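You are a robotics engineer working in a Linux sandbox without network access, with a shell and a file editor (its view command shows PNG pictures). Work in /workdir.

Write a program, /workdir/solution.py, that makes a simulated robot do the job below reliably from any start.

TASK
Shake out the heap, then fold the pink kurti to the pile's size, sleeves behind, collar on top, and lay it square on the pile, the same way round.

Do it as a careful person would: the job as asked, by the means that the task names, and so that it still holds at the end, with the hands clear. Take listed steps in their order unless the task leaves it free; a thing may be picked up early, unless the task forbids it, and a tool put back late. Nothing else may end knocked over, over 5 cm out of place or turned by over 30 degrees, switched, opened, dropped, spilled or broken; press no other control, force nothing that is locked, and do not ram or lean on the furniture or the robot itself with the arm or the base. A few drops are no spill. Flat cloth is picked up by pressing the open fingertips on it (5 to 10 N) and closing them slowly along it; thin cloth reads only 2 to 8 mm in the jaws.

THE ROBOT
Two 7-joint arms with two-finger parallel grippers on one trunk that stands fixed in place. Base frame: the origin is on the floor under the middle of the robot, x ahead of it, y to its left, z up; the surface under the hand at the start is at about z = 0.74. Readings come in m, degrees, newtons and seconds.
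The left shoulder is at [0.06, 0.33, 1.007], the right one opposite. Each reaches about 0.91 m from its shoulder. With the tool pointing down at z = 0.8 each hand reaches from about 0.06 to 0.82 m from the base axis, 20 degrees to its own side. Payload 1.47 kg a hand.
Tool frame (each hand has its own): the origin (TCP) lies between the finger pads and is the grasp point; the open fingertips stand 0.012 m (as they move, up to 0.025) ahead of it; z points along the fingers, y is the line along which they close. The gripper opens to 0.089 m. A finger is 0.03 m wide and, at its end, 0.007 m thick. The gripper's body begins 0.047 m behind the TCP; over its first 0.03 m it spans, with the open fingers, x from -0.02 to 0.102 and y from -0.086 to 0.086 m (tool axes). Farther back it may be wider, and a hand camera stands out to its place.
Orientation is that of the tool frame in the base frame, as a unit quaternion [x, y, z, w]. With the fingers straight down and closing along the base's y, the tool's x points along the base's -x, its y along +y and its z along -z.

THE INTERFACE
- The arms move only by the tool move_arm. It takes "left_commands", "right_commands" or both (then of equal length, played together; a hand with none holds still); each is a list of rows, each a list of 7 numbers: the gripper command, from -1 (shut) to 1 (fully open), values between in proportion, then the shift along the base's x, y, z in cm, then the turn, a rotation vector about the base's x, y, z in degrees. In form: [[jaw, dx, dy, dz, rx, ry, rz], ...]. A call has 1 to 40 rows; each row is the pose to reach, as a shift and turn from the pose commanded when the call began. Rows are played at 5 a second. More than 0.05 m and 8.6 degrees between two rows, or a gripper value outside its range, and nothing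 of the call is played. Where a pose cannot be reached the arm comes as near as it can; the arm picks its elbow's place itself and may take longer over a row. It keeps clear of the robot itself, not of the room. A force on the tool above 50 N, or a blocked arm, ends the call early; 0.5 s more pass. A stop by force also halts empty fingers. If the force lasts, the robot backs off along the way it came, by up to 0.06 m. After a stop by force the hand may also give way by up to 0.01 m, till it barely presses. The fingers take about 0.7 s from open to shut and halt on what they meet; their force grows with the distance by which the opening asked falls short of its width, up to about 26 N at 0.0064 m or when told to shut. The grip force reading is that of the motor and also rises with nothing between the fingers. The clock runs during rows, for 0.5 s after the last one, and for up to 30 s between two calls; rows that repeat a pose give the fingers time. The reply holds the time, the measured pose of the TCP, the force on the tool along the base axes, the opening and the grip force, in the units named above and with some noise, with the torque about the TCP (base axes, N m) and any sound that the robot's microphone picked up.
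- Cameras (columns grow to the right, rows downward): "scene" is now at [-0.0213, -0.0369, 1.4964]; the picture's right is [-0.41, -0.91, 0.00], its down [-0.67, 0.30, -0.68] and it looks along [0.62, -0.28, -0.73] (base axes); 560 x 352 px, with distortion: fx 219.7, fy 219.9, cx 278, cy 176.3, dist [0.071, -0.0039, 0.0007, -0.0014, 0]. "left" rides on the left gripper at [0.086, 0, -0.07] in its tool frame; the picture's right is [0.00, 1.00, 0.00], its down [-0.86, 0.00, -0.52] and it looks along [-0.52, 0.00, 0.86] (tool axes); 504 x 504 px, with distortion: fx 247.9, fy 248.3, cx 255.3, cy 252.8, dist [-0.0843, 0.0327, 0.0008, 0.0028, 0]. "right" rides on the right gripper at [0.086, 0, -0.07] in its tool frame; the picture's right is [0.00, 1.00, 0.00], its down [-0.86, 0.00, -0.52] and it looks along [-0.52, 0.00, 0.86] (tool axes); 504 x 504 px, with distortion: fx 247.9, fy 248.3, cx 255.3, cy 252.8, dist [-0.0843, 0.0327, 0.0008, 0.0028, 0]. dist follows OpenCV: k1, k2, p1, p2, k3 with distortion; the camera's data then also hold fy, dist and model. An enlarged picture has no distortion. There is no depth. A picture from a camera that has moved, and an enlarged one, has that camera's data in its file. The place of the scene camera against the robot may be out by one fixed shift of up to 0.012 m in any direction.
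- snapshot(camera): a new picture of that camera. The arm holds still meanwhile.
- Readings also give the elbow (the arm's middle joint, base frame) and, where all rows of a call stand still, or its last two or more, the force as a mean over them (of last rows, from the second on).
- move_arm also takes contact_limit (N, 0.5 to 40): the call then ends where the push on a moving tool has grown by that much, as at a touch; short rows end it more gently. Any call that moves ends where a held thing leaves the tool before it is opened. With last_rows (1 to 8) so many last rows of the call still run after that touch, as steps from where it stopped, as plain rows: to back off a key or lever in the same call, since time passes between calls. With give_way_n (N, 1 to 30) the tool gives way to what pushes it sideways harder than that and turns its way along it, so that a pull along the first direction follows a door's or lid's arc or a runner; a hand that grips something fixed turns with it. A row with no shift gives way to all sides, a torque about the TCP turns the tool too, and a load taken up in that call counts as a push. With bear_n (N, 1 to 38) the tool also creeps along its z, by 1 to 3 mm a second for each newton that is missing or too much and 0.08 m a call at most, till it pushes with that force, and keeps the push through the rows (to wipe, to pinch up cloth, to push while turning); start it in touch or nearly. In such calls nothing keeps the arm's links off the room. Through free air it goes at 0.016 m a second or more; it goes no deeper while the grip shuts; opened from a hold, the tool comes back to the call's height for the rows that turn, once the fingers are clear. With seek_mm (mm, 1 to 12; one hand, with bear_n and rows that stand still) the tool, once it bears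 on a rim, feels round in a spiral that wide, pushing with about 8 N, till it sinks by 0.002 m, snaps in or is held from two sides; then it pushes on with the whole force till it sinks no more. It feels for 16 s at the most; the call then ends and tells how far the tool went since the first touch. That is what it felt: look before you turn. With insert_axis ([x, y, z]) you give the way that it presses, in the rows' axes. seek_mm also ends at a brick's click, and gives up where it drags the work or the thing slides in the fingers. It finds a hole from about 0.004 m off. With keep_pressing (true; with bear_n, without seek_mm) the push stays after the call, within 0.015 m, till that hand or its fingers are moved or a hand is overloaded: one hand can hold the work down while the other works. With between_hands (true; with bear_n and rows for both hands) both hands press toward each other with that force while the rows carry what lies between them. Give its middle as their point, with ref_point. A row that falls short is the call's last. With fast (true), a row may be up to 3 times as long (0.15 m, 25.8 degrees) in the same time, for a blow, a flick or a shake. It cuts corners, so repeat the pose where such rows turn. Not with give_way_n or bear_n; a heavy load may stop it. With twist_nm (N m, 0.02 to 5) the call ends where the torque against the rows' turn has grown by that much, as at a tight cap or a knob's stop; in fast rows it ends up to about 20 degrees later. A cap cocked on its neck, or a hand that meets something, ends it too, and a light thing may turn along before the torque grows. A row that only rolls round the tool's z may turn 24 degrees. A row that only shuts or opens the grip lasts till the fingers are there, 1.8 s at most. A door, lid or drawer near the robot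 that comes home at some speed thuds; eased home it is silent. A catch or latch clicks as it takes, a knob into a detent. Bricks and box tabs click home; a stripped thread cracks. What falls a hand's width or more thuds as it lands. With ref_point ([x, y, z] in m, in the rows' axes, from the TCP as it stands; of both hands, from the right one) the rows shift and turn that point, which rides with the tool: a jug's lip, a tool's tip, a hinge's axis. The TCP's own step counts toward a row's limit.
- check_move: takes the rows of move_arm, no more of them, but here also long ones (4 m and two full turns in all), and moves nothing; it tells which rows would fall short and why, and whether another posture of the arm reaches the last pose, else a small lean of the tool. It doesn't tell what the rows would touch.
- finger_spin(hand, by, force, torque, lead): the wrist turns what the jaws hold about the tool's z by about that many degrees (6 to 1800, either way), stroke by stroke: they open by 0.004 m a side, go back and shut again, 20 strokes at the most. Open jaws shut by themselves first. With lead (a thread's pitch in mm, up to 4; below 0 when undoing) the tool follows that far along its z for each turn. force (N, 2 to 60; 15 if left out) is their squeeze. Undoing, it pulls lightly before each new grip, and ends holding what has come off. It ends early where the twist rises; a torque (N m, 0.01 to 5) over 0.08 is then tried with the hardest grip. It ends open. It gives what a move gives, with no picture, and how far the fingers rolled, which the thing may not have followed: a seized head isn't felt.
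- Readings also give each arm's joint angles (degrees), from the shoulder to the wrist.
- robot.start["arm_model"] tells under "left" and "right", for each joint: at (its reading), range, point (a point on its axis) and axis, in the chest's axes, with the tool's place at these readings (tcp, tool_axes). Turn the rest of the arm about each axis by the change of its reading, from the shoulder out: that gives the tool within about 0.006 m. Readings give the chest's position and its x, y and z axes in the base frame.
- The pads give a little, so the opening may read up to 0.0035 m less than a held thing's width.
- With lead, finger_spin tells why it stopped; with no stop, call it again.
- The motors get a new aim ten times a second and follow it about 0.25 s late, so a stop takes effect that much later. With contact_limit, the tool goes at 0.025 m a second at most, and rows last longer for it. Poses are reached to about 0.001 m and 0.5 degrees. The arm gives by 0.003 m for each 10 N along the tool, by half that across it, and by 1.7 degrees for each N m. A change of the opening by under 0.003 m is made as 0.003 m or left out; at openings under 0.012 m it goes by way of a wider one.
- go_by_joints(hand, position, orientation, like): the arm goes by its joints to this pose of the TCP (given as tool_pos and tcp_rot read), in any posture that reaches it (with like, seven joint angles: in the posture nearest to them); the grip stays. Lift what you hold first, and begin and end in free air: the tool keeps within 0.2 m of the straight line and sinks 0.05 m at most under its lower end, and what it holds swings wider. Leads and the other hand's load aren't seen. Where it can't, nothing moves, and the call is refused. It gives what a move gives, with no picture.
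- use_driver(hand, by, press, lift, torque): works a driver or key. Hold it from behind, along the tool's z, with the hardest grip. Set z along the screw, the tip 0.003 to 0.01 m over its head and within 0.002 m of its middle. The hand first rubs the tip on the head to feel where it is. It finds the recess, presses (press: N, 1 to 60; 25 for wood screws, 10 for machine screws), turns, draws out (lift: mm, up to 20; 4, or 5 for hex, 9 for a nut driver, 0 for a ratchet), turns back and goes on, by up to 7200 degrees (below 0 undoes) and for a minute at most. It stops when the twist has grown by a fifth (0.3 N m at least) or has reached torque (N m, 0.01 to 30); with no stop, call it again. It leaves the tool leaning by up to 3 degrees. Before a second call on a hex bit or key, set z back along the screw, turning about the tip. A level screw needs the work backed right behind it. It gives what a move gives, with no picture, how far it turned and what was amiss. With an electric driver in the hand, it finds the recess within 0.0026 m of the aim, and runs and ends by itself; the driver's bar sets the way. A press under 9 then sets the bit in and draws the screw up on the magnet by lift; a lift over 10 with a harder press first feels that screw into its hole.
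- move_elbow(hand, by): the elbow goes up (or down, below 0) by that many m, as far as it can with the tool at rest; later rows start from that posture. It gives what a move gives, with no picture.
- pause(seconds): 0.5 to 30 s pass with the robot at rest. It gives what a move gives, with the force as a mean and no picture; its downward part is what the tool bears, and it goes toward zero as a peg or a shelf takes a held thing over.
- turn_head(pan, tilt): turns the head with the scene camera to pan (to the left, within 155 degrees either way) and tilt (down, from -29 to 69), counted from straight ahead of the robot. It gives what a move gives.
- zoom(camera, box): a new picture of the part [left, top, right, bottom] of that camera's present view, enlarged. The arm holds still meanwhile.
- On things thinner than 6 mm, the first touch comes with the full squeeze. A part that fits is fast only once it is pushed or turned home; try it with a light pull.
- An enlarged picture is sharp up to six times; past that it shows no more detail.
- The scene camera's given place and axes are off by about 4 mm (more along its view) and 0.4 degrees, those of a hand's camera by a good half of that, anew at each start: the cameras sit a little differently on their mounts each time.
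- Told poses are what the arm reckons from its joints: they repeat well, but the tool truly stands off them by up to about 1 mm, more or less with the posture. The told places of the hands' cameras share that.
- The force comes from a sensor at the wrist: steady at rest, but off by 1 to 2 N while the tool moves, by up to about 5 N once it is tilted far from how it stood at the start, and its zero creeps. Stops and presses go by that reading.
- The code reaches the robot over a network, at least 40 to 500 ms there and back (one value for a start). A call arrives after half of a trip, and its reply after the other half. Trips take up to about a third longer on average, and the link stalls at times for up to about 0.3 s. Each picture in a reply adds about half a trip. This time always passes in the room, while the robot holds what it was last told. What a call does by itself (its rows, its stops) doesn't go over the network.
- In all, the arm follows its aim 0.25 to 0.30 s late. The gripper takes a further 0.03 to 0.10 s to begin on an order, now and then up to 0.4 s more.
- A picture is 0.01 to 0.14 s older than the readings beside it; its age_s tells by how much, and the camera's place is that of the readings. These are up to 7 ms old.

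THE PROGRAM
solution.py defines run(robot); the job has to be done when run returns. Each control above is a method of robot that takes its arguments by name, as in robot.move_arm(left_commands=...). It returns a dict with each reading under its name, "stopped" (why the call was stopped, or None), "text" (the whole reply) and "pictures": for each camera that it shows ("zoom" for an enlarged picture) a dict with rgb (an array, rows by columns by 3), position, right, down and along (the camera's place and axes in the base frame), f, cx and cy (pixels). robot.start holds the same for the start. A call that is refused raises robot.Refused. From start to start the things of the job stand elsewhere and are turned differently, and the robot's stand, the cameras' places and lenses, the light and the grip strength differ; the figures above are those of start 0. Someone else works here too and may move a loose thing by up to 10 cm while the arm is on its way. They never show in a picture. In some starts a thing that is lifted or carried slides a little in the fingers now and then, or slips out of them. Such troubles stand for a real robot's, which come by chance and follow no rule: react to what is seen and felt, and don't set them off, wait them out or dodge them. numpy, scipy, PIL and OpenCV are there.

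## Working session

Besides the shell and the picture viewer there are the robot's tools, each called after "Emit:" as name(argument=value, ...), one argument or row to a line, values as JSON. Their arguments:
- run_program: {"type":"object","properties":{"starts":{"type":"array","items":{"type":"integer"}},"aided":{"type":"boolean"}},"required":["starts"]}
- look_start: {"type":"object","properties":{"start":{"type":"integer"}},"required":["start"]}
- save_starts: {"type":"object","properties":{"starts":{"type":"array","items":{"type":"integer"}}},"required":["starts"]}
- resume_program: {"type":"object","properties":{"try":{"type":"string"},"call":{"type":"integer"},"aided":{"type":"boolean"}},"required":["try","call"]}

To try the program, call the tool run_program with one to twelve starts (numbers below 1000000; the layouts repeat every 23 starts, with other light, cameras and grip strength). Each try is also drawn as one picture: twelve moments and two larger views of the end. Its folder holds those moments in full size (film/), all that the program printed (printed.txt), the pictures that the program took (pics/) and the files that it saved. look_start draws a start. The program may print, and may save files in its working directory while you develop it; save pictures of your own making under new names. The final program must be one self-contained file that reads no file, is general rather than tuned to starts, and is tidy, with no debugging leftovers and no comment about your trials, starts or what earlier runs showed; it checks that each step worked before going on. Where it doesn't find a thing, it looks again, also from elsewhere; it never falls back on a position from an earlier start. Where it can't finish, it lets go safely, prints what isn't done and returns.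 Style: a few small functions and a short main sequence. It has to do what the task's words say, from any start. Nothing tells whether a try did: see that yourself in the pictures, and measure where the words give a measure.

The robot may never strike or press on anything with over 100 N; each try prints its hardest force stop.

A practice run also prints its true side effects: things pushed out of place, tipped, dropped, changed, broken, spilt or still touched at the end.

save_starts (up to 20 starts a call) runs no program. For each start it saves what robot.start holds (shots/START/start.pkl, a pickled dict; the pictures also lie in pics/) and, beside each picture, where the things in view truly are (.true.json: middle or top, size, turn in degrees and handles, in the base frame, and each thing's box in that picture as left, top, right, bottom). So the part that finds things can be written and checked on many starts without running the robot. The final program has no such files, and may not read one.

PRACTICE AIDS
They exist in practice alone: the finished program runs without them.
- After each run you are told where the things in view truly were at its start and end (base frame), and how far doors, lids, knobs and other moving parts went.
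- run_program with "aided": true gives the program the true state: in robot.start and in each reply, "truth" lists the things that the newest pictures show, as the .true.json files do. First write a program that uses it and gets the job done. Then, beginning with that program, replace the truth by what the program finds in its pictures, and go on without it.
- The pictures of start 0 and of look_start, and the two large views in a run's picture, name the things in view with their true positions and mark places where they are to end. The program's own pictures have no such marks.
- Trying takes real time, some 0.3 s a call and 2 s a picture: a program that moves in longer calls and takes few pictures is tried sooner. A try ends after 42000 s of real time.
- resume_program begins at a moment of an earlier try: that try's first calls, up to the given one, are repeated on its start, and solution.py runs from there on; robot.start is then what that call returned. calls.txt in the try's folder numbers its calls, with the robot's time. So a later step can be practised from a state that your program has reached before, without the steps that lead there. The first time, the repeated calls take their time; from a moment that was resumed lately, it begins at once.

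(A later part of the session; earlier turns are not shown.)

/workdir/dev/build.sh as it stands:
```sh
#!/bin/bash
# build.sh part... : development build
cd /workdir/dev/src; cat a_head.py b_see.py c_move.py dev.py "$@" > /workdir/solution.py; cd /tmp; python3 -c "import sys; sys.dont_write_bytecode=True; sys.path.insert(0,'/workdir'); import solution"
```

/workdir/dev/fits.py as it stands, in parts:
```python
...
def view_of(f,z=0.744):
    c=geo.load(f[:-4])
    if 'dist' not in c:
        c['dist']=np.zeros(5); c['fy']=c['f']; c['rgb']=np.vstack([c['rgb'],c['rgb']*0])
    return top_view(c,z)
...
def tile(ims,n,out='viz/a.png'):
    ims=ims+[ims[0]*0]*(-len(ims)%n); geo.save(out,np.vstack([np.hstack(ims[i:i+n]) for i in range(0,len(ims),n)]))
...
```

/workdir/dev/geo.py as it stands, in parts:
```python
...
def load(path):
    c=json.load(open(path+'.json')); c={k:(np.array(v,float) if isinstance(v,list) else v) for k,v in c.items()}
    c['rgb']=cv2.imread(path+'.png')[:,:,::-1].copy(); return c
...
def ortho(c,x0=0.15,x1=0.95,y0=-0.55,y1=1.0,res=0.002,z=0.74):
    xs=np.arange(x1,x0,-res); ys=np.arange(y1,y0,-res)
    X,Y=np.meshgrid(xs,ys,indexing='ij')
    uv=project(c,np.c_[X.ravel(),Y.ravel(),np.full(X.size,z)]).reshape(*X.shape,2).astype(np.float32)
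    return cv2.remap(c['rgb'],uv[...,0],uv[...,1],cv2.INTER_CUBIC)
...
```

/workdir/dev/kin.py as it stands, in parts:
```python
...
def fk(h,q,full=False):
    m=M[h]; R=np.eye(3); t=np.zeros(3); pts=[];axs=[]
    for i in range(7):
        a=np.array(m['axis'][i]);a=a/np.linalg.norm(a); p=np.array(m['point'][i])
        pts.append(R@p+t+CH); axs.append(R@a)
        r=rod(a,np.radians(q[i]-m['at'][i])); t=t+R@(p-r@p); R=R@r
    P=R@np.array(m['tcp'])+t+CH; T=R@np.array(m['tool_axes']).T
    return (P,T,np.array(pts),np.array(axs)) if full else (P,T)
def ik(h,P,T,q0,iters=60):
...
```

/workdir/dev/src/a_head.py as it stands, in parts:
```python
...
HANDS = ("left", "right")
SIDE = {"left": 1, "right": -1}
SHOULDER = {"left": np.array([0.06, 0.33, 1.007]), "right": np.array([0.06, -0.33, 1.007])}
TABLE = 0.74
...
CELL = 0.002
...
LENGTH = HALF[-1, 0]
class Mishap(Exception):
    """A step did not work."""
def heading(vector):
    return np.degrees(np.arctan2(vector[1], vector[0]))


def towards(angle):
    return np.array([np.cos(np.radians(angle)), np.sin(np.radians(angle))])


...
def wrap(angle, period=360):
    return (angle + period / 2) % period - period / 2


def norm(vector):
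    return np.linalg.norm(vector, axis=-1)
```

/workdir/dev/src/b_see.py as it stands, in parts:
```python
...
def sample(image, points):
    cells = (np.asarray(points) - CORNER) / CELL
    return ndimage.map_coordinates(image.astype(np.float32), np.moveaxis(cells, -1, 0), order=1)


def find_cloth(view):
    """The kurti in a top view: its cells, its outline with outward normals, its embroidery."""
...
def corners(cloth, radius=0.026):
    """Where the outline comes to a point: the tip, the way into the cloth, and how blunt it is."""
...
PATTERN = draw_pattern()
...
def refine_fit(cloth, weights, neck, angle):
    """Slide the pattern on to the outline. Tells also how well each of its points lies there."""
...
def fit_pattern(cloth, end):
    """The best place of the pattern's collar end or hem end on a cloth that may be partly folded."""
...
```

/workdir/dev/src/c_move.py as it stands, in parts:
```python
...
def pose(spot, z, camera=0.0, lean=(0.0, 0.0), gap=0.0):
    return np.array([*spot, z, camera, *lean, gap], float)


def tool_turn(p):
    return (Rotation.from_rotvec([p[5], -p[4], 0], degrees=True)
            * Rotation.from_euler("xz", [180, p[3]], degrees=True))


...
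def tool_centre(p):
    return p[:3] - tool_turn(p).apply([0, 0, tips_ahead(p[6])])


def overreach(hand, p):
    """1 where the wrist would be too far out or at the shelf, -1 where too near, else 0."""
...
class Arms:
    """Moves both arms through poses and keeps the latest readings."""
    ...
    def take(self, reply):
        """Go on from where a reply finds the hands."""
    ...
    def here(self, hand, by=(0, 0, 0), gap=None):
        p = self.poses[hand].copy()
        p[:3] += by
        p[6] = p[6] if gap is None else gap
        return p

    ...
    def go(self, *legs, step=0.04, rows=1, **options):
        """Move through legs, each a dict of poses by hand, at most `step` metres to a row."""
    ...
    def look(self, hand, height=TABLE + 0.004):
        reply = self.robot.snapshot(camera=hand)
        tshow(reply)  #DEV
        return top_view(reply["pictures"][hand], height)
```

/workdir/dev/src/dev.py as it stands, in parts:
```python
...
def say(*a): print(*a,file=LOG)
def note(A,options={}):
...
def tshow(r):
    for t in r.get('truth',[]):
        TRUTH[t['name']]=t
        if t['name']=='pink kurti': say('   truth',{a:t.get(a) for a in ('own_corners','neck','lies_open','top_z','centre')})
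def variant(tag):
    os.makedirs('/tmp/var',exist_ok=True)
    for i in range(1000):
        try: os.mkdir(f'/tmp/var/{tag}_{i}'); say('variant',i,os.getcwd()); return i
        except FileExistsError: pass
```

```bash
cd /workdir; grep -h -E "variant|MISHAP|corners \[" runs/009_*/log.txt | sed 's/array//g' | cut -c1-220; sed -n 1,40p runs/009_start11/log.txt | grep -v truth | cut -c1-230; grep -v truth runs/009_start0/log.txt | tail -5| cut -c1-330
```

```text
variant 6 /workdir/runs/009_start0
corners [(([-0.018,  0.004]), 0.3), (([-0.004,  0.056]), 0.32), (([0.104, 0.144]), 0.34), (([0.16 , 0.142]), 0.37), (([ 0.054, -0.058]), 0.38), (([0.066, 0.12 ]), 0.38), (([ 0.266, -0.004]), 0.38), (([0.258, 0.036]), 0.4
MISHAP stopped in row 15 (right hand): the arm was blocked (forearm on something outside); the commanded pose is now the measured one
variant 7 /workdir/runs/009_start10
corners [(([-0.007,  0.051]), 0.32), (([-0.015, -0.003]), 0.33), (([0.261, 0.009]), 0.33), (([0.149, 0.151]), 0.36), (([0.089, 0.147]), 0.37), (([ 0.063, -0.057]), 0.37), (([0.055, 0.121]), 0.37), (([ 0.215, -0.047]), 0.
MISHAP stopped in row 15 (right hand): the arm was blocked (forearm on something outside); the commanded pose is now the measured one
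variant 1 /workdir/runs/009_start11
corners [(([-0.014, -0.005]), 0.31), (([-0.022,  0.049]), 0.31), (([ 0.082, -0.033]), 0.35), (([0.088, 0.193]), 0.36), (([0.038, 0.171]), 0.37), (([0.016, 0.137]), 0.37), (([0.226, 0.023]), 0.39), (([0.138, 0.179]), 0.4)
corners [(([ 0.066, -0.047]), 0.28), (([-0.018, -0.009]), 0.29), (([-0.02 ,  0.049]), 0.39), (([ 0.178, -0.023]), 0.41), (([0.216, 0.027]), 0.41)] False
variant 2 /workdir/runs/009_start12
corners [(([-0.017,  0.001]), 0.32), (([0.001, 0.059]), 0.33), (([0.111, 0.135]), 0.34), (([0.205, 0.097]), 0.34), (([ 0.051, -0.065]), 0.35), (([0.171, 0.129]), 0.36), (([ 0.241, -0.023]), 0.38), (([0.073, 0.111]), 0.38
corners [(([ 0.041, -0.075]), 0.29), (([-0.019,  0.003]), 0.3), (([ 0.181, -0.099]), 0.31), (([ 0.259, -0.053]), 0.37), (([0.005, 0.063]), 0.37), (([ 0.085, -0.069]), 0.39)] False
variant 5 /workdir/runs/009_start14
corners [(([-0.009,  0.053]), 0.31), (([-0.013, -0.003]), 0.31), (([0.259, 0.001]), 0.31), (([0.079, 0.155]), 0.34), (([ 0.069, -0.053]), 0.36), (([0.131, 0.163]), 0.37), (([ 0.221, -0.035]), 0.4), (([0.177, 0.139]), 0.4
MISHAP stopped in row 15 (right hand): the arm was blocked (forearm on something outside); the commanded pose is now the measured one
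variant 4 /workdir/runs/009_start16
corners [(([-0.016,  0.007]), 0.29), (([0.006, 0.053]), 0.32), (([0.12 , 0.125]), 0.39), (([0.278, 0.011]), 0.39)] True
corners [(([ 0.278, -0.069]), 0.26), (([ 0.038, -0.075]), 0.3), (([ 0.252, -0.101]), 0.32), (([-0.016,  0.005]), 0.32), (([0.01 , 0.063]), 0.34), (([ 0.184, -0.125]), 0.39), (([ 0.078, -0.073]), 0.41)] False
variant 0 /workdir/runs/009_start18
corners [(([-0.013, -0.003]), 0.29), (([-0.015,  0.051]), 0.31), (([0.061, 0.165]), 0.35), (([0.105, 0.177]), 0.36), (([0.033, 0.131]), 0.37), (([ 0.079, -0.041]), 0.37), (([0.243, 0.107]), 0.4)] False
MISHAP stopped in row 15 (right hand): the arm was blocked (forearm on something outside); the commanded pose is now the measured one
variant 8 /workdir/runs/009_start2
corners [(([-0.015, -0.002]), 0.29), (([-0.005,  0.052]), 0.32), (([0.093, 0.15 ]), 0.34), (([0.141, 0.154]), 0.37), (([ 0.069, -0.054]), 0.38), (([0.059, 0.122]), 0.4), (([ 0.237, -0.026]), 0.41)] False
corners [(([ 0.243, -0.056]), 0.27), (([ 0.053, -0.07 ]), 0.28), (([-0.021, -0.004]), 0.3), (([ 0.199, -0.094]), 0.37), (([-0.007,  0.062]), 0.37), (([ 0.093, -0.056]), 0.41)] False
variant 10 /workdir/runs/009_start20
corners [(([-0.003,  0.054]), 0.31), (([-0.013,  0.004]), 0.32), (([0.101, 0.146]), 0.35), (([ 0.067, -0.06 ]), 0.36), (([0.145, 0.146]), 0.37), (([0.065, 0.12 ]), 0.39), (([ 0.223, -0.054]), 0.42), (([0.263, 0.04 ]), 0.
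MISHAP stopped in row 15 (right hand): the arm was blocked (forearm on something outside); the commanded pose is now the measured one
variant 9 /workdir/runs/009_start22
corners [(([-0.012,  0.051]), 0.3), (([-0.016, -0.007]), 0.31), (([0.084, 0.151]), 0.36), (([ 0.066, -0.057]), 0.37), (([0.05 , 0.123]), 0.37), (([0.146, 0.157]), 0.37), (([0.254, 0.067]), 0.4), (([ 0.106, -0.047]), 0.42
MISHAP stopped in row 15 (right hand): the arm was blocked (forearm on something outside); the commanded pose is now the measured one
variant 11 /workdir/runs/009_start5
corners [(([-0.013, -0.005]), 0.29), (([-0.013,  0.055]), 0.32), (([ 0.079, -0.051]), 0.34), (([0.069, 0.163]), 0.35), (([0.119, 0.175]), 0.37), (([0.041, 0.131]), 0.37), (([0.167, 0.157]), 0.37), (([ 0.239, -0.019]), 0.
corners [(([ 0.063, -0.061]), 0.3), (([-0.017, -0.011]), 0.31), (([ 0.201, -0.065]), 0.34), (([ 0.241, -0.031]), 0.36), (([0.003, 0.093]), 0.39), (([-0.011,  0.053]), 0.4)] False
MISHAP stopped in row 5 (right hand): the arm was blocked; the commanded pose is now the measured one
variant 3 /workdir/runs/009_start8
corners [(([-0.016,  0.008]), 0.31), (([0.002, 0.062]), 0.33), (([0.122, 0.136]), 0.33), (([0.176, 0.13 ]), 0.36), (([0.264, 0.032]), 0.39), (([0.08 , 0.118]), 0.39), (([ 0.27 , -0.008]), 0.4), (([ 0.054, -0.058]), 0.4),
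MISHAP stopped in row 15 (right hand): the arm was blocked (forearm on something outside); the commanded pose is now the measured one
variant 1 /workdir/runs/009_start11
[] t=3.2 real=3 rows=9  stop=None
    l [ 0.44   0.32   1.17   0.    20.     0.     0.089] err [ 1 -1  0] F [0.7, -1.3, -0.3] w 0.0888 0.0 q [0, -33, 2, 118, 1, 75, 1] el [-0.05  0.33  1.28]
    r [   0.45    -0.28     1.05  -180.      15.       0.       0.089] err [0 0 0] F [-0.3, -0.5, 0.0] w 0.0888 0.0 q [-53, -46, 44, 131, 35, 72, 158] el [-0.02 -0.16  1.24]
corners [(array([-0.014, -0.005]), 0.31), (array([-0.022,  0.049]), 0.31), (array([ 0.082, -0.033]), 0.35), (array([0.088, 0.193]), 0.36), (array([0.038, 0.171]), 0.37), (array([0.016, 0.137]), 0.37), (array([0.226, 0.023]), 0.39)
[] t=8.3 real=11 rows=15  stop=None
    r [  0.619  -0.36    0.88   90.      0.    -15.      0.05 ] err [1 1 2] F [-0.3, -0.4, -0.2] w 0.0496 0.0 q [-17, 23, 24, 100, -27, 63, -72] el [ 0.22 -0.36  1.26]
corners [(array([ 0.066, -0.047]), 0.28), (array([-0.018, -0.009]), 0.29), (array([-0.02 ,  0.049]), 0.39), (array([ 0.178, -0.023]), 0.41), (array([0.216, 0.027]), 0.41)] False
[] t=11.0 real=15 rows=5  stop=None
    r [  0.619  -0.36    0.8    90.      0.    -15.      0.05 ] err [0 0 1] F [-0.2, -0.2, -0.5] w 0.0496 0.1 q [-16, 29, 21, 105, -32, 53, -67] el [ 0.24 -0.36  1.24]
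[] t=12.9 real=17 rows=6  stop=None
    r [  0.5    -0.25    1.26   90.      9.839 -13.211   0.05 ] err [ 1 -1 -1] F [0.6, -1.2, -1.5] w 0.0496 0.0 q [-8, 2, 30, 64, -18, 109, -75] el [ 0.12 -0.31  1.3 ]
[] t=13.9 real=18 rows=0  stop=None
    l [ 0.44   0.319  1.17   0.116 20.149 -0.095  0.089] err [0 0 0] F [0.3, -1.1, -0.3] w 0.0888 0.2 q [0, -33, 2, 118, 1, 75, 1] el [-0.06  0.33  1.28]
    r [  0.5    -0.25    1.26   89.918   9.995 -13.265   0.05 ] err [0 0 0] F [-0.2, 0.0, -0.8] w 0.0496 0.0 q [-7, 3, 30, 63, -18, 109, -74] el [ 0.12 -0.31  1.3 ]
   !! right hand out of reach, approached as far as the arm can: row 1
[] t=16.4 real=21 rows=9  stop=None
    l [ 0.28  0.68  1.   30.    0.    0.    0.05] err [-1  0  0] F [-0.1, 0.0, 0.3] w 0.0496 0.1 q [-18, -15, -35, 121, -9, 72, -20] el [0.02 0.35 1.3 ]
    r [ 0.42   0.42   1.24  60.    29.426 61.304  0.05 ] err [-2  0  4] F [-0.7, -0.9, 1.4] w 0.0496 0.0 q [43, 38, 36, 58, -41, 23, 26] el [ 0.2  -0.16  1.21]
[] t=19.2 real=24 rows=7  stop=None
    r [ 0.44  0.02  0.86 30.    0.    0.    0.05] err [-1  1  0] F [-0.2, -0.3, -0.4] w 0.0496 0.1 q [2, 19, 44, 113, -16, 54, 24] el [ 0.19 -0.29  1.27]
[] t=21.3 real=27 rows=3  stop=None
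    l [0.46 0.47 0.9  0.   0.   0.   0.04] err [-1  2  0] F [0.3, -0.2, 0.1] w 0.0396 0.1 q [-1, -6, -18, 131, -2, 55, -18] el [0.08 0.35 1.3 ]
    r [0.46 0.17 0.9  0.   0.   0.   0.04] err [0 0 1] F [-0.4, -0.4, -0.6] w 0.0396 0.1 q [30, 40, 33, 73, -22, 73, 63] el [ 0.24 -0.2   1.2 ]
CM (0.46, 0.3) 0 0 0 0 right hand would fall short: row 12 (row 12: the arm is stretched; short by 0.004 m and 0.0 degrees; no clear posture reaches the last pose from here; it does with the tool turned by [15.0, 0.0, 0.0] 
[] t=23.2 real=30 rows=1  stop=None
    l [  0.46   0.47   0.9    0.     0.   -15.     0.04] err [0 1 0] F [-0.6, -1.0, -0.7] w 0.0396 0.0 q [-3, 0, -23, 124, 15, 64, -34] el [0.1  0.35 1.3 ]
    r [ 0.46  0.17  0.9   0.    0.   15.    0.04] err [0 0 1] F [0.0, -0.1, 0.0] w 0.0396 0.0 q [14, 32, 42, 93, -15, 50, 58] el [ 0.24 -0.25  1.23]
CM (0.46, 0.3) 0 0 15 15 every row is in reach
[] t=26.0 real=32 rows=5  stop=None
    l [ 0.46  0.47  0.9  90.    0.    0.    0.04] err [-1  1  0] F [-0.2, 0.1, 0.1] w 0.0396 0.0 q [-4, -6, -15, 131, -2, 55, 72] el [0.08 0.34 1.3 ]
    r [  0.46   0.17   0.9  -90.     0.     0.     0.04] err [1 0 0] F [-0.4, 0.1, -0.6] w 0.0396 0.1 q [40, 37, 18, 73, -11, 71, 147] el [ 0.22 -0.18  1.21]
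CM (0.46, 0.3) 90 -90 0 0 every row is in reach
[] t=27.8 real=35 rows=1  stop=None
    l [  0.46   0.47   0.9   90.     0.   -10.     0.04] err [-1  2  0] F [-0.3, -0.6, -0.5] w 0.0396 0.0 q [-5, -3, -19, 127, 10, 60, 60] el [0.1  0.35 1.3 ]
    r [  0.46   0.17   0.9  -90.     0.    10.     0.04] err [-1  1  0] F [-0.5, -0.2, 0.0] w 0.0396 0.0 q [32, 31, 23, 87, -6, 57, 144] el [ 0.21 -0.21  1.23]
    r [  0.569  -0.419   0.88   90.      0.    -10.      0.05 ] err [-6 11  6] F [0.0, 0.3, 0.2] w 0.0497 0.1 q [-34, 12, 31, 114, -20, 57, -83] el [ 0.16 -0.37  1.28]
   !! the right forearm leant on something, up to 43 N
   !! stops so far: 1
   !! stopped in row 15 (right hand): the arm was blocked (forearm on something outside); the commanded pose is now the measured one
MISHAP stopped in row 15 (right hand): the arm was blocked (forearm on something outside); the commanded pose is now the measured one
```

```bash
cd /workdir; grep -h CM runs/009_*/log.txt | cut -c1-190
```

```text
CM (0.46, 0.3) 0 0 0 0 right hand would fall short: row 12 (row 12: the arm is stretched; short by 0.004 m and 0.0 degrees; no clear posture reaches the last pose from here; it does with the
CM (0.46, 0.3) 0 0 15 15 every row is in reach
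CM (0.46, 0.3) 90 -90 0 0 every row is in reach
CM (0.46, 0.3) 90 -90 10 10 every row is in reach
CM (0.46, 0.3) 90 -90 20 20 every row is in reach
CM (0.46, 0.3) 90 -90 20 0 right hand would fall short: row 12 (row 12: the arm is stretched; short by 0.004 m and 0.0 degrees; no clear posture reaches the last pose from here; it does with
CM (0.46, 0.3) 45 -45 15 15 every row is in reach
CM (0.46, 0.3) 90 45 15 15 every row is in reach
CM (0.25, -0.1) 0 0 0 0 every row is in reach
CM (0.25, -0.1) 0 0 15 15 every row is in reach
CM (0.25, -0.1) 90 -90 0 0 every row is in reach
CM (0.25, -0.1) 90 -90 10 10 every row is in reach
CM (0.25, -0.1) 90 -90 20 20 every row is in reach
CM (0.25, -0.1) 90 -90 20 0 every row is in reach
CM (0.25, -0.1) 45 -45 15 15 every row is in reach
CM (0.25, -0.1) 90 45 15 15 every row is in reach
CM (0.63, 0.28) 0 0 0 0 right hand would fall short: row 9, 10, 11, 12 (row 9: the arm is stretched; short by 0.006 m and 0.0 degrees; no clear posture reaches the last pose from here; it do
CM (0.63, 0.28) 0 0 15 15 right hand would fall short: row 9, 10, 11, 12 (row 9: the arm is stretched; short by 0.006 m and 0.0 degrees; no clear posture reaches the last pose from here; it 
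CM (0.63, 0.28) 90 -90 0 0 right hand would fall short: row 9, 10, 11, 12 (row 9: the arm is stretched; short by 0.007 m and 0.0 degrees; no clear posture reaches the last pose from here; it
CM (0.63, 0.28) 90 -90 10 10 right hand would fall short: row 10, 11, 12 (row 10: the arm is stretched; short by 0.007 m and 0.0 degrees; no clear posture reaches the last pose from here; it
CM (0.63, 0.28) 90 -90 20 20 right hand would fall short: row 10, 11, 12 (row 10: the arm is stretched; short by 0.004 m and 0.0 degrees; no clear posture reaches the last pose from here; it
CM (0.63, 0.28) 90 -90 20 0 right hand would fall short: row 9, 10, 11, 12 (row 9: the arm is stretched; short by 0.007 m and 0.0 degrees; no clear posture reaches the last pose from here; i
CM (0.63, 0.28) 45 -45 15 15 right hand would fall short: row 9, 10, 11, 12 (row 9: the arm is stretched; short by 0.006 m and 0.0 degrees; no clear posture reaches the last pose from here; 
CM (0.63, 0.28) 90 45 15 15 right hand would fall short: row 9, 10, 11, 12 (row 9: the arm is stretched; short by 0.006 m and 0.0 degrees; no clear posture reaches the last pose from here; i
CM (0.56, -0.1) 0 0 0 0 every row is in reach
CM (0.56, -0.1) 0 0 15 15 every row is in reach
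CM (0.56, -0.1) 90 -90 0 0 every row is in reach
CM (0.56, -0.1) 90 -90 10 10 every row is in reach
CM (0.56, -0.1) 90 -90 20 20 every row is in reach
CM (0.56, -0.1) 90 -90 20 0 every row is in reach
CM (0.56, -0.1) 45 -45 15 15 every row is in reach
CM (0.56, -0.1) 90 45 15 15 every row is in reach
CM (0.27, 0.32) 0 0 0 0 every row is in reach
CM (0.27, 0.32) 0 0 15 15 every row is in reach
CM (0.27, 0.32) 90 -90 0 0 every row is in reach
CM (0.27, 0.32) 90 -90 10 10 every row is in reach
CM (0.27, 0.32) 90 -90 20 20 every row is in reach
CM (0.27, 0.32) 90 -90 20 0 every row is in reach
CM (0.27, 0.32) 45 -45 15 15 every row is in reach
CM (0.27, 0.32) 90 45 15 15 every row is in reach
CM (0.46, -0.15) 0 0 0 0 every row is in reach
CM (0.46, -0.15) 0 0 15 15 every row is in reach
CM (0.46, -0.15) 90 -90 0 0 every row is in reach
CM (0.46, -0.15) 90 -90 10 10 every row is in reach
CM (0.46, -0.15) 90 -90 20 20 every row is in reach
CM (0.46, -0.15) 90 -90 20 0 every row is in reach
CM (0.46, -0.15) 45 -45 15 15 every row is in reach
CM (0.46, -0.15) 90 45 15 15 every row is in reach
```

```bash
cd /workdir; grep -v truth runs/009_start5/log.txt | tail -9| cut -c1-230; cat > /tmp/like.py <<'E'
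import sys; sys.path.insert(0,'/workdir/dev')
from kin import *
exec(open('/workdir/dev/src/a_head.py').read()); exec(open('/workdir/dev/src/c_move.py').read())
np.set_printoptions(precision=2,suppress=True,linewidth=200)
for seed in ([-60,0,60,105,0,60,-100],[-90,-30,85,105,20,70,-120],[20,50,-30,105,-30,60,-60],[-30,30,60,105,-40,60,-60],[-10,50,60,105,-60,60,-40]):
  print(seed)
  for g in ((0.57,-0.42,0.88),(0.57,-0.42,0.745),(0.47,-0.4,0.745),(0.62,-0.36,0.745),(0.55,-0.29,0.745)):
    p=pose(g[:2],g[2],90,(0,-15),0.05)
    q,e=ik('right',tool_centre(p),tool_turn(p).as_matrix(),seed,200)
    P,T,pts,axs=fk('right',q,True)
    print('  ',g,q.round(),'el',pts[3],'wr',pts[5],'ax4',axs[3],'ax6',axs[5],round(e,3))
E
python3 /tmp/like.py
```

```text
    r [  0.61   -0.414   0.88   90.      0.    -20.      0.05 ] err [ 0 -2 -2] F [-0.8, -0.2, 0.3] w 0.0496 0.1 q [-22, 22, 25, 103, -33, 62, -72] el [ 0.21 -0.37  1.26]
corners [(array([ 0.063, -0.061]), 0.3), (array([-0.017, -0.011]), 0.31), (array([ 0.201, -0.065]), 0.34), (array([ 0.241, -0.031]), 0.36), (array([0.003, 0.093]), 0.39), (array([-0.011,  0.053]), 0.4)] False
[] t=8.9 real=13 rows=5  stop=stopped in row 5 (right hand): the arm was blocked; the commanded pose is now the measured one
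    r [  0.61   -0.414   0.8    90.      0.    -20.      0.05 ] err [ 1  5 38] F [-0.4, 0.3, -0.1] w 0.0496 0.0 q [-16, 24, 18, 106, -34, 55, -70] el [ 0.22 -0.36  1.25]
   !! the right forearm leant on something, up to 48 N
   !! hardest press of base, trunk or arm so far: 46 N
   !! stops so far: 1
   !! stopped in row 5 (right hand): the arm was blocked; the commanded pose is now the measured one
MISHAP stopped in row 5 (right hand): the arm was blocked; the commanded pose is now the measured one
[-60, 0, 60, 105, 0, 60, -100]
   (0.57, -0.42, 0.88) [-52.  20.  54. 113. -36.  61. -71.] el [ 0.17 -0.41  1.27] wr [ 0.5  -0.37  1.15] ax4 [0.01 0.96 0.27] ax6 [-0.32  0.91 -0.24] 0.0
   (0.57, -0.42, 0.745) [-41.  34.  39. 116. -51.  48. -58.] el [ 0.23 -0.43  1.23] wr [ 0.5  -0.39  1.02] ax4 [0.12 0.93 0.35] ax6 [-0.53  0.82 -0.22] 0.0
   (0.47, -0.4, 0.745) [-56.  21.  51. 138. -53.  40. -52.] el [ 0.17 -0.42  1.27] wr [ 0.41 -0.37  1.02] ax4 [0.11 0.95 0.27] ax6 [-0.61  0.77 -0.21] 0.0
   (0.62, -0.36, 0.745) [-31.  41.  39. 103. -51.  55. -55.] el [ 0.27 -0.42  1.2 ] wr [ 0.56 -0.33  1.02] ax4 [-0.    0.91  0.41] ax6 [-0.57  0.79 -0.21] 0.0
   (0.55, -0.29, 0.745) [-31.  34.  45. 118. -51.  52. -44.] el [ 0.25 -0.4   1.23] wr [ 0.5  -0.27  1.02] ax4 [-0.13  0.91  0.39] ax6 [-0.72  0.67 -0.18] 0.0
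[-90, -30, 85, 105, 20, 70, -120]
   (0.57, -0.42, 0.88) [-117.  -37.  103.  114.   26.   56. -114.] el [ 0.19 -0.19  1.23] wr [ 0.5  -0.32  1.13] ax4 [ 0.15  0.79 -0.59] ax6 [ 0.41  0.88 -0.24] 0.0
   (0.57, -0.42, 0.745) [-129.  -47.  122.  117.   38.   41. -118.] el [ 0.24 -0.18  1.19] wr [ 0.5  -0.32  1.  ] ax4 [-0.04  0.78 -0.62] ax6 [ 0.47  0.85 -0.23] 0.0
   (0.47, -0.4, 0.745) [-111.  -36.  113.  140.   36.   31. -116.] el [ 0.17 -0.17  1.23] wr [ 0.4 -0.3  1. ] ax4 [-0.09  0.84 -0.54] ax6 [ 0.44  0.87 -0.23] 0.0
   (0.62, -0.36, 0.745) [-129.  -53.  123.  104.   38.   48. -110.] el [ 0.25 -0.16  1.16] wr [ 0.55 -0.26  1.  ] ax4 [-0.11  0.73 -0.67] ax6 [ 0.35  0.91 -0.24] 0.0
   (0.55, -0.29, 0.745) [-111.  -48.  118.  119.   39.   46. -105.] el [ 0.19 -0.13  1.18] wr [ 0.48 -0.2   1.  ] ax4 [-0.23  0.71 -0.66] ax6 [ 0.25  0.93 -0.25] 0.0
[20, 50, -30, 105, -30, 60, -60]
   (0.57, -0.42, 0.88) [ 17.  13. -22. 114. -13.  53. -87.] el [ 0.17 -0.32  1.28] wr [ 0.49 -0.35  1.14] ax4 [ 0.08  0.99 -0.08] ax6 [-0.05  0.96 -0.26] 0.0
   (0.57, -0.42, 0.745) [  9.  27. -15. 119. -14.  34. -82.] el [ 0.24 -0.31  1.24] wr [ 0.49 -0.36  1.01] ax4 [ 0.07  0.99 -0.12] ax6 [-0.14  0.96 -0.26] 0.0
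   (0.47, -0.4, 0.745) [ 17.  13. -22. 141. -22.  28. -74.] el [ 0.18 -0.31  1.28] wr [ 0.4  -0.35  1.01] ax4 [ 0.06  0.99 -0.08] ax6 [-0.28  0.93 -0.25] 0.0
   (0.62, -0.36, 0.745) [ 13.  34. -13. 106. -12.  41. -78.] el [ 0.26 -0.29  1.22] wr [ 0.55 -0.31  1.01] ax4 [-0.05  0.99 -0.12] ax6 [-0.21  0.95 -0.25] 0.0
   (0.55, -0.29, 0.745) [ 23.  25. -14. 121. -14.  38. -68.] el [ 0.22 -0.27  1.25] wr [ 0.48 -0.25  1.01] ax4 [-0.19  0.98 -0.1 ] ax6 [-0.38  0.89 -0.24] 0.0
[-30, 30, 60, 105, -40, 60, -60]
   (0.57, -0.42, 0.88) [-55.  21.  56. 112. -37.  61. -70.] el [ 0.17 -0.41  1.27] wr [ 0.5  -0.38  1.15] ax4 [0.   0.95 0.3 ] ax6 [-0.34  0.91 -0.24] 0.0
   (0.57, -0.42, 0.745) [-44.  35.  42. 115. -53.  49. -57.] el [ 0.23 -0.44  1.22] wr [ 0.51 -0.39  1.02] ax4 [0.12 0.92 0.39] ax6 [-0.54  0.81 -0.22] 0.0
   (0.47, -0.4, 0.745) [-54.  20.  49. 138. -52.  39. -53.] el [ 0.17 -0.41  1.27] wr [ 0.41 -0.37  1.02] ax4 [0.11 0.96 0.26] ax6 [-0.6   0.77 -0.21] 0.0
   (0.62, -0.36, 0.745) [-33.  43.  41. 103. -52.  56. -54.] el [ 0.27 -0.42  1.2 ] wr [ 0.56 -0.33  1.02] ax4 [-0.    0.9   0.44] ax6 [-0.59  0.78 -0.21] 0.0
   (0.55, -0.29, 0.745) [-32.  34.  45. 118. -51.  53. -44.] el [ 0.25 -0.4   1.23] wr [ 0.5  -0.27  1.02] ax4 [-0.13  0.91  0.4 ] ax6 [-0.73  0.67 -0.18] 0.0
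[-10, 50, 60, 105, -60, 60, -40]
   (0.57, -0.42, 0.88) [-64.  29.  69. 111. -46.  67. -65.] el [ 0.17 -0.45  1.26] wr [ 0.5  -0.38  1.15] ax4 [-0.04  0.89  0.45] ax6 [-0.43  0.87 -0.23] 0.0
   (0.57, -0.42, 0.745) [-52.  40.  52. 115. -61.  55. -53.] el [ 0.23 -0.47  1.21] wr [ 0.51 -0.39  1.02] ax4 [0.11 0.85 0.51] ax6 [-0.6   0.78 -0.21] 0.0
   (0.47, -0.4, 0.745) [-65.  27.  61. 137. -60.  46. -48.] el [ 0.17 -0.45  1.26] wr [ 0.41 -0.38  1.02] ax4 [0.11 0.91 0.4 ] ax6 [-0.67  0.72 -0.19] 0.0
   (0.62, -0.36, 0.745) [-39.  47.  50. 102. -59.  61. -51.] el [ 0.27 -0.45  1.18] wr [ 0.56 -0.34  1.02] ax4 [-0.    0.83  0.56] ax6 [-0.63  0.75 -0.2 ] 0.0
   (0.55, -0.29, 0.745) [-39.  40.  54. 117. -58.  58. -40.] el [ 0.25 -0.43  1.21] wr [ 0.5  -0.28  1.02] ax4 [-0.12  0.85  0.52] ax6 [-0.77  0.62 -0.17] 0.0
```

```bash
cd /workdir; cat > /tmp/heap3.py <<'E'
import sys,re; sys.path.insert(0,'dev')
from fits import *
ims=[]
for d in sorted(glob.glob('runs/009_*')):
    f=sorted(glob.glob(d+'/pics/*_right.png'))[1]
    S=np.array(eval(re.findall(r"truth (\{.*\})",open(d+'/log.txt').read())[0])['own_corners'][2][:2])
    v=view_of(f); c=find_cloth(v); tree=cKDTree(c.cells)
    out=[]
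    for k in corners(c):
        if k.tip[0]>c.middle[0]: continue
        b=[min(len(tree.query_ball_point(p,r))*CELL**2/np.pi/r**2 for p in c.outline[norm(c.outline-k.tip)<0.008]) for r in (0.012,0.018)]
        cells=c.cells[tree.query_ball_point(k.tip+0.024*k.inward,0.013)]
        L=np.log(sample(v.light,cells))
        out.append('%s%.2f/%.2f/%.2f s%.2f'%('*' if norm(k.tip-S)<0.03 else ' ',*b,k.blunt,L.std()))
    print(d[9:],out[:4])
    ims.append(geo.ortho(geo.load(f[:-4]),S[0]-0.05,S[0]+0.15,S[1]-0.09,S[1]+0.13,0.0008,0.745)[:248,:272])
tile(ims,6)
E
python3 /tmp/heap3.py
```

```text
start0 ['*0.34/0.32/0.30 s0.06', ' 0.42/0.36/0.32 s0.05', ' 0.41/0.38/0.34 s0.26', ' 0.43/0.40/0.38 s0.06']
start10 [' 0.38/0.36/0.32 s0.07', '*0.40/0.36/0.33 s0.07', ' 0.44/0.40/0.37 s0.20', ' 0.40/0.37/0.37 s0.04']
start11 ['*0.34/0.33/0.31 s0.07', ' 0.37/0.34/0.31 s0.08', ' 0.37/0.35/0.35 s0.06', ' 0.42/0.39/0.36 s0.17']
start12 ['*0.38/0.34/0.32 s0.06', ' 0.39/0.36/0.33 s0.06', ' 0.39/0.35/0.34 s0.21', ' 0.34/0.34/0.35 s0.06']
start14 [' 0.39/0.34/0.31 s0.05', '*0.38/0.34/0.31 s0.08', ' 0.40/0.37/0.34 s0.23', ' 0.40/0.37/0.36 s0.05']
start16 ['*0.33/0.30/0.29 s0.10', ' 0.37/0.33/0.32 s0.06', ' 0.43/0.41/0.39 s0.23']
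start18 ['*0.33/0.31/0.29 s0.05', ' 0.40/0.35/0.31 s0.05', ' 0.40/0.37/0.35 s0.30', ' 0.41/0.39/0.36 s0.17']
start2 ['*0.33/0.31/0.29 s0.07', ' 0.38/0.36/0.32 s0.05', ' 0.40/0.37/0.34 s0.24', ' 0.39/0.38/0.38 s0.05']
start20 [' 0.38/0.34/0.31 s0.06', '*0.38/0.35/0.32 s0.07', ' 0.44/0.40/0.35 s0.22', ' 0.36/0.34/0.36 s0.05']
start22 [' 0.39/0.34/0.30 s0.07', '*0.36/0.34/0.31 s0.08', ' 0.43/0.40/0.36 s0.23', ' 0.39/0.37/0.37 s0.05']
start5 ['*0.33/0.31/0.29 s0.06', ' 0.42/0.37/0.32 s0.06', ' 0.38/0.35/0.34 s0.07', ' 0.40/0.38/0.35 s0.31']
start8 ['*0.36/0.33/0.31 s0.06', ' 0.38/0.35/0.33 s0.04', ' 0.40/0.37/0.33 s0.27', ' 0.43/0.41/0.39 s0.15']
```

View /workdir/viz/a.png

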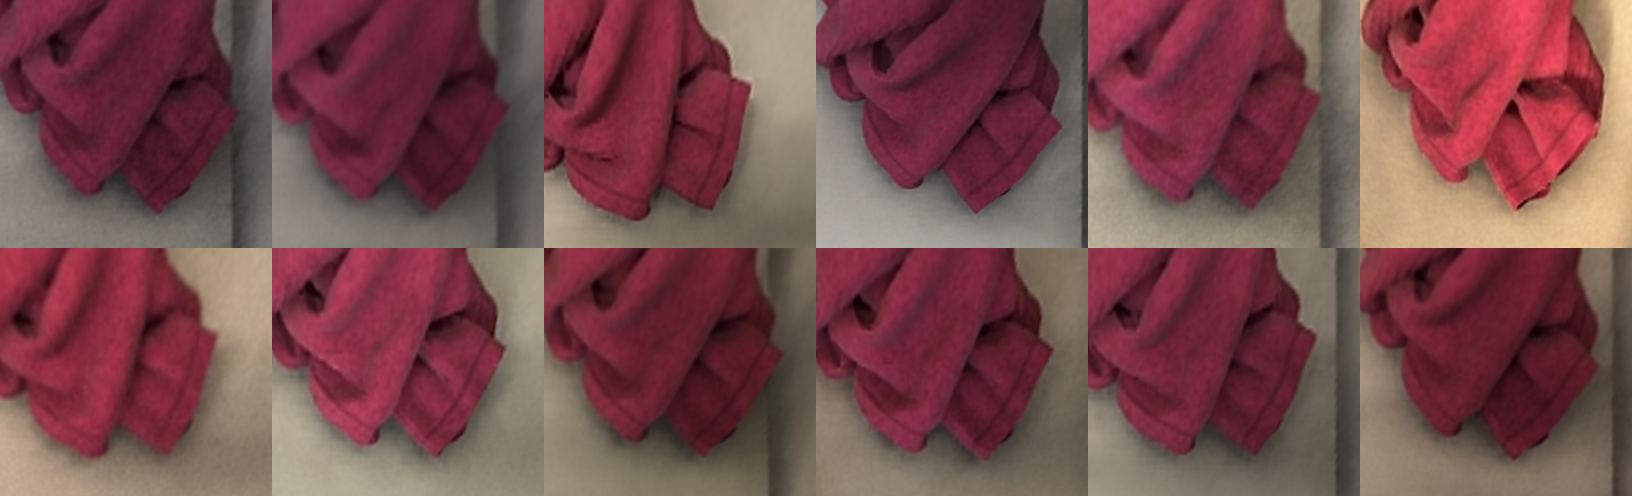

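```bash
cd /workdir; cat > /tmp/heap3.py <<'E'
import sys,re; sys.path.insert(0,'dev')
from fits import *
for d in sorted(glob.glob('runs/009_*')):
    f=sorted(glob.glob(d+'/pics/*_right.png'))[1]
    S=np.array(eval(re.findall(r"truth (\{.*\})",open(d+'/log.txt').read())[0])['own_corners'][2][:2])
    v=view_of(f); c=find_cloth(v)
    print(d[9:],['%s%.3f b%.2f'%('*' if norm(k.tip-S)<0.03 else ' ',norm(k.tip-c.middle),k.blunt) for k in corners(c) if k.tip[0]<c.middle[0]][:3])
E
python3 /tmp/heap3.py
cat > dev/src/d_act.py <<'E'


# ---------------------------------------------------------------- handling cloth

WORK = np.array([0.45, 0.32])  # the middle of the free part of the table
REST = {"left": pose((0.3, 0.66), 0.98, 20, gap=0.089), "right": pose((0.42, -0.14), 0.98, 0, gap=0.089)}
ELBOW_IN = [35, 35, -45, 112, 0, 45, -90]  # a posture that keeps the right forearm off the wall
OTHER = {"left": "right", "right": "left"}
FAST = 0.12
GAP = 0.04


def viewpoint(spot, z=1.17):
    return pose(np.asarray(spot) - (0.02, 0), z, 0, (20, 0), 0.089)


def survey(arms):
    arms.go({"left": viewpoint(WORK), "right": REST["right"]}, step=FAST)
    return find_cloth(arms.look("left"))


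def grip_pose(hand, spot, closing, z=TABLE + 0.003, gap=GAP):
    """A pose with both fingertips level, closing as nearly along `closing` as the arm's reach allows."""
    outward = heading(spot - SHOULDER[hand][:2])
    options = []
    for off in range(-90, 91, 10):
        camera = outward + wrap(closing + 90 + off - outward, 180)
        for lean in range(-20, 50, 4):
            p = pose(spot, z, camera, lean * towards(camera), gap)
            if not overreach(hand, p) and not overreach(hand, p + [0, 0, 0.06, 0, 0, 0, 0]):
                options.append((abs(off) + 2 * abs(lean), p))
    if not options:
        raise Mishap("the cloth is out of reach")
    return min(options, key=lambda option: option[0])[1]


def raised(poses, by):
    return {hand: p + [0, 0, by, 0, 0, 0, 0] for hand, p in poses.items()}


def pinch(arms, grips, hover=True):
    """Press the open fingertips on the cloth and close them along it."""
    if hover:
        arms.go(raised(grips, 0.07), step=FAST)
    arms.go(raised(grips, 0.008))
    how = X["pinch"]
    if how == "D":
        arms.go({hand: arms.here(hand, gap=0) for hand in grips}, bear_n=7)
    else:
        arms.go({hand: arms.here(hand) for hand in grips}, bear_n=7)
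        if how == "A":
            arms.go({hand: arms.here(hand, gap=0) for hand in grips}, rows=4)
        if how == "B":
            arms.go({hand: arms.here(hand, gap=0.016) for hand in grips},
                    {hand: arms.here(hand, (0, 0, 0.003), gap=0) for hand in grips}, rows=2)
        if how == "C":
            arms.go({hand: arms.here(hand, gap=0) for hand in grips})
    say("PINCH", how, {h: (arms.reading[h + "_opening"], arms.reading[h + "_grip_force"], arms.reading[h + "_contact_force"][2]) for h in grips})  #DEV


def check_hold(arms, hands):
    say("HOLD", {h: (arms.reading[h + "_opening"], arms.reading[h + "_grip_force"]) for h in hands})  #DEV
    if any(arms.reading[hand + "_opening"] < 0.0008 for hand in hands):
        raise Mishap("the cloth is not in the fingers")


def let_go(arms, hands, gap=GAP):
    opened = {hand: arms.here(hand, gap=gap) for hand in hands}
    arms.go(opened, opened, raised(opened, 0.08))


def shake(arms, hands):
    still = {hand: arms.here(hand) for hand in hands}
    up = {hand: arms.here(hand, (-0.02, 0, 0.09)) for hand in hands}
    arms.go(*[up, still] * 3, step=0.14)
    check_hold(arms, hands)


def hang_and_trail(arms, hand):
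    """Shake the cloth hanging from one hand, then trail it across the table."""
    far, near = ((0.4, 0.44), (0.42, 0.05)) if hand == "right" else ((0.42, 0.17), (0.36, 0.6))
    start = arms.here(hand)
    high = np.clip(start[:2], (0.35, -0.25), (0.5, 0.5))
    camera = 50 if hand == "right" else 0
    arms.go({hand: pose((start[:2] + high) / 2, 0.98, start[3], start[4:6])},
            {hand: pose(high, 1.27, camera)},
            {hand: pose(far, 1.23, camera), OTHER[hand]: REST[OTHER[hand]]}, step=0.1)
    shake(arms, [hand])
    arms.go({hand: pose(far, 1.19, camera)}, {hand: pose(np.add(near, 0.25 * np.subtract(far, near)), 0.86, camera / 2)},
            {hand: pose(near, 0.82, camera / 2)}, step=0.06)
    check_hold(arms, [hand])


def both(arms, middle, z, line, width):
    """Poses of two hands that hold an edge level; `line` is its heading from right to left."""
    turn = wrap(line - heading(arms.poses["left"][:2] - arms.poses["right"][:2]))
    return {hand: pose(middle + SIDE[hand] * width / 2 * towards(line), z, arms.poses[hand][3] + turn)
            for hand in HANDS}


def lay_out(arms, width, drop, end, trail, shaken=True):
    """Lift the edge that both hands hold, shake, and lay it at `end` with the cloth toward `trail`."""
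    line = 90 + wrap(trail, 180)
    at = lambda back, height: both(arms, end + back * towards(trail), TABLE + height, line, width)
    arms.go(raised({hand: arms.here(hand) for hand in HANDS}, 0.08),
            both(arms, np.array([0.42, end[1]]), TABLE + drop + 0.04, line, width), step=0.09)
    if shaken:
        shake(arms, HANDS)
    arms.go(at(drop + 0.03, drop + 0.03), at(drop + 0.02, drop - 0.01), at(0.04, 0.04), at(0, 0.012), step=0.06)
    check_hold(arms, HANDS)
    let_go(arms, HANDS)


def spread_from_corner(arms, hand):
    """With one corner in the hand: find the corner farthest from it, and lay out the cloth by both."""
    hang_and_trail(arms, hand)
    free = OTHER[hand]
    arms.go({free: viewpoint(WORK + (0, 0.1 if free == "left" else -0.2), 1.08)}, step=FAST)
    cloth = find_cloth(arms.look(free))
    held = arms.here(hand)[:2]
    corner = max(corners(cloth), key=lambda c: norm(c.tip - held))
    spot = corner.tip + 0.022 * corner.inward
    width = np.hypot(norm(spot - held), 0.07) - 0.015
    say("TIP", spot, "width", width)  #DEV
    pinch(arms, {free: grip_pose(free, spot, heading(corner.inward) + 90)})
    lay_out(arms, width, 0.27, np.array([0.54, 0.33]), 180)


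def take_heap(arms):
    arms.go({"left": REST["left"], "right": pose((0.4, -0.24), 1.05, 0, (40, 0), 0.089)}, step=FAST)
    heap = find_cloth(arms.look("right"))
    corner = max((c for c in corners(heap) if c.tip[0] < heap.middle[0]),
                 key=lambda c: norm(c.tip - heap.middle) - 0.2 * c.blunt)
    say("HEAP", corner.tip - TRUTH["pink kurti"]["own_corners"][2][:2])  #DEV
    corner = min(corners(heap), key=lambda c: norm(c.tip - TRUTH["pink kurti"]["own_corners"][2][:2]))  #DEV
    grip = pose(corner.tip + 0.026 * corner.inward, TABLE + 0.006, 90, (0, -15), GAP)
    over = grip + [0, 0, 0.12, 0, 0, 0, 0]
    arms.go({"right": pose((0.45, -0.2), 0.98, 90, gap=GAP)}, step=FAST)
    arms.take(arms.robot.go_by_joints(hand="right", position=list(tool_centre(over)),
                                      orientation=list(tool_turn(over).as_quat()), like=ELBOW_IN))
    note(arms)  #DEV
    arms.look("right")
    pinch(arms, {"right": grip}, hover=False)


def first_cloth(cloth, start, end):
    """The first point on the cloth on the way from start to end."""
    way = np.linspace(start, end, 120)
    on = sample(cloth.mask, way) > 0.5
    if not on.any():
        raise Mishap("no cloth where it was expected")
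    return way[np.argmax(on)]


def pinch_pair(arms, spots, closing):
    spots = sorted(spots, key=lambda spot: -spot[1])
    pinch(arms, {hand: grip_pose(hand, spot, closing) for hand, spot in zip(HANDS, spots)})


def lay_by_shoulders(arms, cloth, fit):
    out = X["u"]
    spots = [first_cloth(cloth, *fit.place([(-0.04, side * out), (0.14, side * out)]))
             + 0.014 * towards(fit.angle) for side in (1, -1)]
    pinch_pair(arms, spots, fit.angle + X["close"])
    down = np.mean(fit.own(np.array(spots))[:, 0])
    lay_out(arms, 2 * out, LENGTH - down, np.array([0.235 + down, 0.335]), -6)


def lay_by_hem(arms, cloth, fit):
    spots = [first_cloth(cloth, *fit.place([(0.47, side * 0.135), (0.3, side * 0.135)]))
             - 0.014 * towards(fit.angle) for side in (1, -1)]
    pinch_pair(arms, spots, fit.angle + 90)
    lay_out(arms, 0.265, 0.4, np.array([0.65, 0.31]), 174)


def fold_over(arms, fit, start, end, closing):
    """One hand carries a point of the cloth, given on the pattern, over to another."""
    start, end = fit.place([start, end])
    grip = grip_pose("left", start, closing)
    pinch(arms, {"left": grip})
    span = norm(end - start)
    way = [pose(start + share * (end - start), TABLE + 0.014 + rise * span, grip[3])
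           for share, rise in ((0.2, 0.25), (0.5, 0.4), (0.8, 0.25), (1, 0))]
    arms.go(*[{"left": p} for p in way], step=0.03)
    check_hold(arms, ["left"])
    let_go(arms, ["left"], 0.03)


def fold_sides(arms, cloth, fit, half):
    cells = fit.own(cloth.cells)
    for side in (-1, 1):
        top = cells[cells[:, 0] < 0.24]
        sleeve = top[side * top[:, 1] > np.max(side * top[:, 1]) - 0.035].mean(0)
        hem = cells[np.argmax(cells @ (1, side))] - (0.018, side * 0.014)
        for spot in (sleeve, hem):
            fold_over(arms, fit, spot, (spot[0], 2 * side * half - spot[1]), fit.angle + X["fclose"])


def close_pair(arms, middle, line, width, z, lean=14):
    """Poses for two hands close together, their cameras and wrists turned away from each other."""
    return {hand: pose(middle + SIDE[hand] * width / 2 * towards(line), z, line - 90 + 90 * SIDE[hand],
                       -SIDE[hand] * lean * towards(line), GAP * (z < 0)) for hand in HANDS}


def pinch_across(arms, middle, line, width, z):
    grips = close_pair(arms, middle, line, width, z)
    for p in grips.values():
        p[6] = GAP
    arms.go(raised(close_pair(arms, middle, line, width + 0.12, z), 0.16), step=FAST)
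    pinch(arms, grips)


def pile_truth():
    t = TRUTH["folded yellow kurti"]
    return SimpleNamespace(middle=np.array(t["centre"][:2]), angle=t["yaw"] + 90, top=0.782, length=0.229, width=0.189)


def finish(arms, fit, pile):
    cloth = survey(arms)
    cells = fit.own(cloth.cells)
    say("STRIP", [(d, np.percentile(cells[abs(cells[:, 0] - d) < 0.01, 1], [0, 100])) for d in (0.05, 0.12, 0.2, 0.28, 0.36) if (abs(cells[:, 0] - d) < 0.01).any()])  #DEV
    top, bottom = np.percentile(cells[:, 0], [0.5, 99])
    line, width, how = fit.angle + 90, 0.135, X["finish"]
    on_pile = lambda along, up: close_pair(arms, pile.middle + along * towards(pile.angle), pile.angle + 90, width, pile.top + up)
    on_table = lambda down, up: close_pair(arms, fit.place([down, 0]), line, width, TABLE + up)
    half = pile.length / 2
    if how == 1:
        fold_over(arms, fit, (bottom - 0.015, 0), (top + 2 * 0.222 - bottom + 0.015, 0), fit.angle)
    else:
        pinch_across(arms, fit.place([top + 0.025, 0]), line, width, TABLE + 0.006)
    if how == 2:
        arms.go(on_table(top + 0.1, 0.11), on_table(top + 0.222, 0.18), on_table(top + 0.34, 0.11), on_table(top + 0.419, 0.025))
        check_hold(arms, HANDS)
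        let_go(arms, HANDS, 0.03)
    if how == 3:
        arms.go(on_table(top + 0.1, 0.2), on_table(top + 0.2, 0.48), on_pile(half, 0.44), step=0.07)
        arms.go(on_pile(half, 0.39), on_pile(-half, 0.2), on_pile(0, 0.13), on_pile(half - 0.025, 0.025))
    else:
        cloth = survey(arms)
        ends = np.percentile(fit.own(cloth.cells)[:, 0], [1, 99])
        say("PACK", ends)  #DEV
        down = ends[1] - 0.014 if how == 1 else ends[0] + 0.014
        pinch_across(arms, fit.place([down, 0]), line, width, TABLE + 0.012)
        arms.go(on_table(down, 0.08), on_table(ends.mean(), 0.31), on_pile(half + 0.015, 0.26), step=0.07)
        arms.go(on_pile(half + 0.015, 0.21), on_pile(-half + 0.06, 0.06), on_pile(-half + 0.014, 0.02), step=0.03)
    check_hold(arms, HANDS)
    let_go(arms, HANDS, 0.03)
    arms.go(raised(close_pair(arms, pile.middle + (0, 0.06), 90, 0.3, pile.top), 0.2), step=FAST)
    arms.go({"left": viewpoint(pile.middle, 1.03), "right": pose((0.3, -0.3), 1.1, 0, gap=0.089)}, step=FAST)
    arms.look("left")
E
cat > dev/src/e10.py <<'E'
def run(robot):
    v=variant('e10'); A=arms=Arms(robot); tshow(robot.start); robot.turn_head(pan=20,tilt=52)
    X.update(pinch='ABCD'[v%4],u=[0.09,0.12,0.15][v%3],close=90*(v<6),fclose=90*(v%2),finish=1+(v//2)%3); say('X',X)
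    try:
        take_heap(A); spread_from_corner(A,'right')
        done=False
        for k in range(4):
            cloth=survey(A); top=fit_pattern(cloth,'collar'); hem=fit_pattern(cloth,'hem')
            inside=sample(cloth.mask,top.place(PATTERN.inside)); body=abs(PATTERN.inside[:,1])<0.15
            say('FIT',k,'collar %.2f'%top.score,top.neck,round(top.angle),top.face_up,'hem %.2f'%hem.score,round(hem.angle),'body %.2f sleeves %.2f'%(inside[body].mean(),inside[~body].mean()))
            if k and top.score>0.4 and inside[body].mean()>0.88 and not top.face_up and abs(top.angle)<40:
                done=True; break
            if k==3: break
            if hem.score>0.75 and top.score<0.6: lay_by_hem(A,cloth,hem)
            elif top.score>0.45: lay_by_shoulders(A,cloth,top)
            else:
                c=max(corners(cloth),key=lambda c:c.tip[1])
                pinch(A,{'left':grip_pose('left',c.tip+0.022*c.inward,heading(c.inward)+90)}); spread_from_corner(A,'left')
        if done:
            fit=refine_fit(cloth,np.where(PATTERN.names=='sleeve',0.1,1.0),top.neck,top.angle)
            fold_sides(A,cloth,fit,0.092)
            finish(A,fit,pile_truth())
    except Mishap as e: say('MISHAP',e)
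    except Exception: say('CRASH',traceback.format_exc())
E
dev/build.sh d_act.py e10.py
```

```text
start0 ['*0.147 b0.30', ' 0.132 b0.32', ' 0.113 b0.34']
start10 [' 0.129 b0.32', '*0.143 b0.33', ' 0.113 b0.37']
start11 ['*0.144 b0.31', ' 0.129 b0.31', ' 0.113 b0.35']
start12 ['*0.137 b0.32', ' 0.122 b0.33', ' 0.110 b0.34']
start14 [' 0.131 b0.31', '*0.144 b0.31', ' 0.115 b0.34']
start16 ['*0.152 b0.29', ' 0.131 b0.32', ' 0.099 b0.39']
start18 ['*0.147 b0.29', ' 0.132 b0.31', ' 0.113 b0.35']
start2 ['*0.151 b0.29', ' 0.134 b0.32', ' 0.110 b0.34']
start20 [' 0.134 b0.31', '*0.146 b0.32', ' 0.115 b0.35']
start22 [' 0.135 b0.30', '*0.148 b0.31', ' 0.114 b0.36']
start5 ['*0.146 b0.29', ' 0.132 b0.32', ' 0.115 b0.34']
start8 ['*0.148 b0.31', ' 0.133 b0.33', ' 0.108 b0.33']
```

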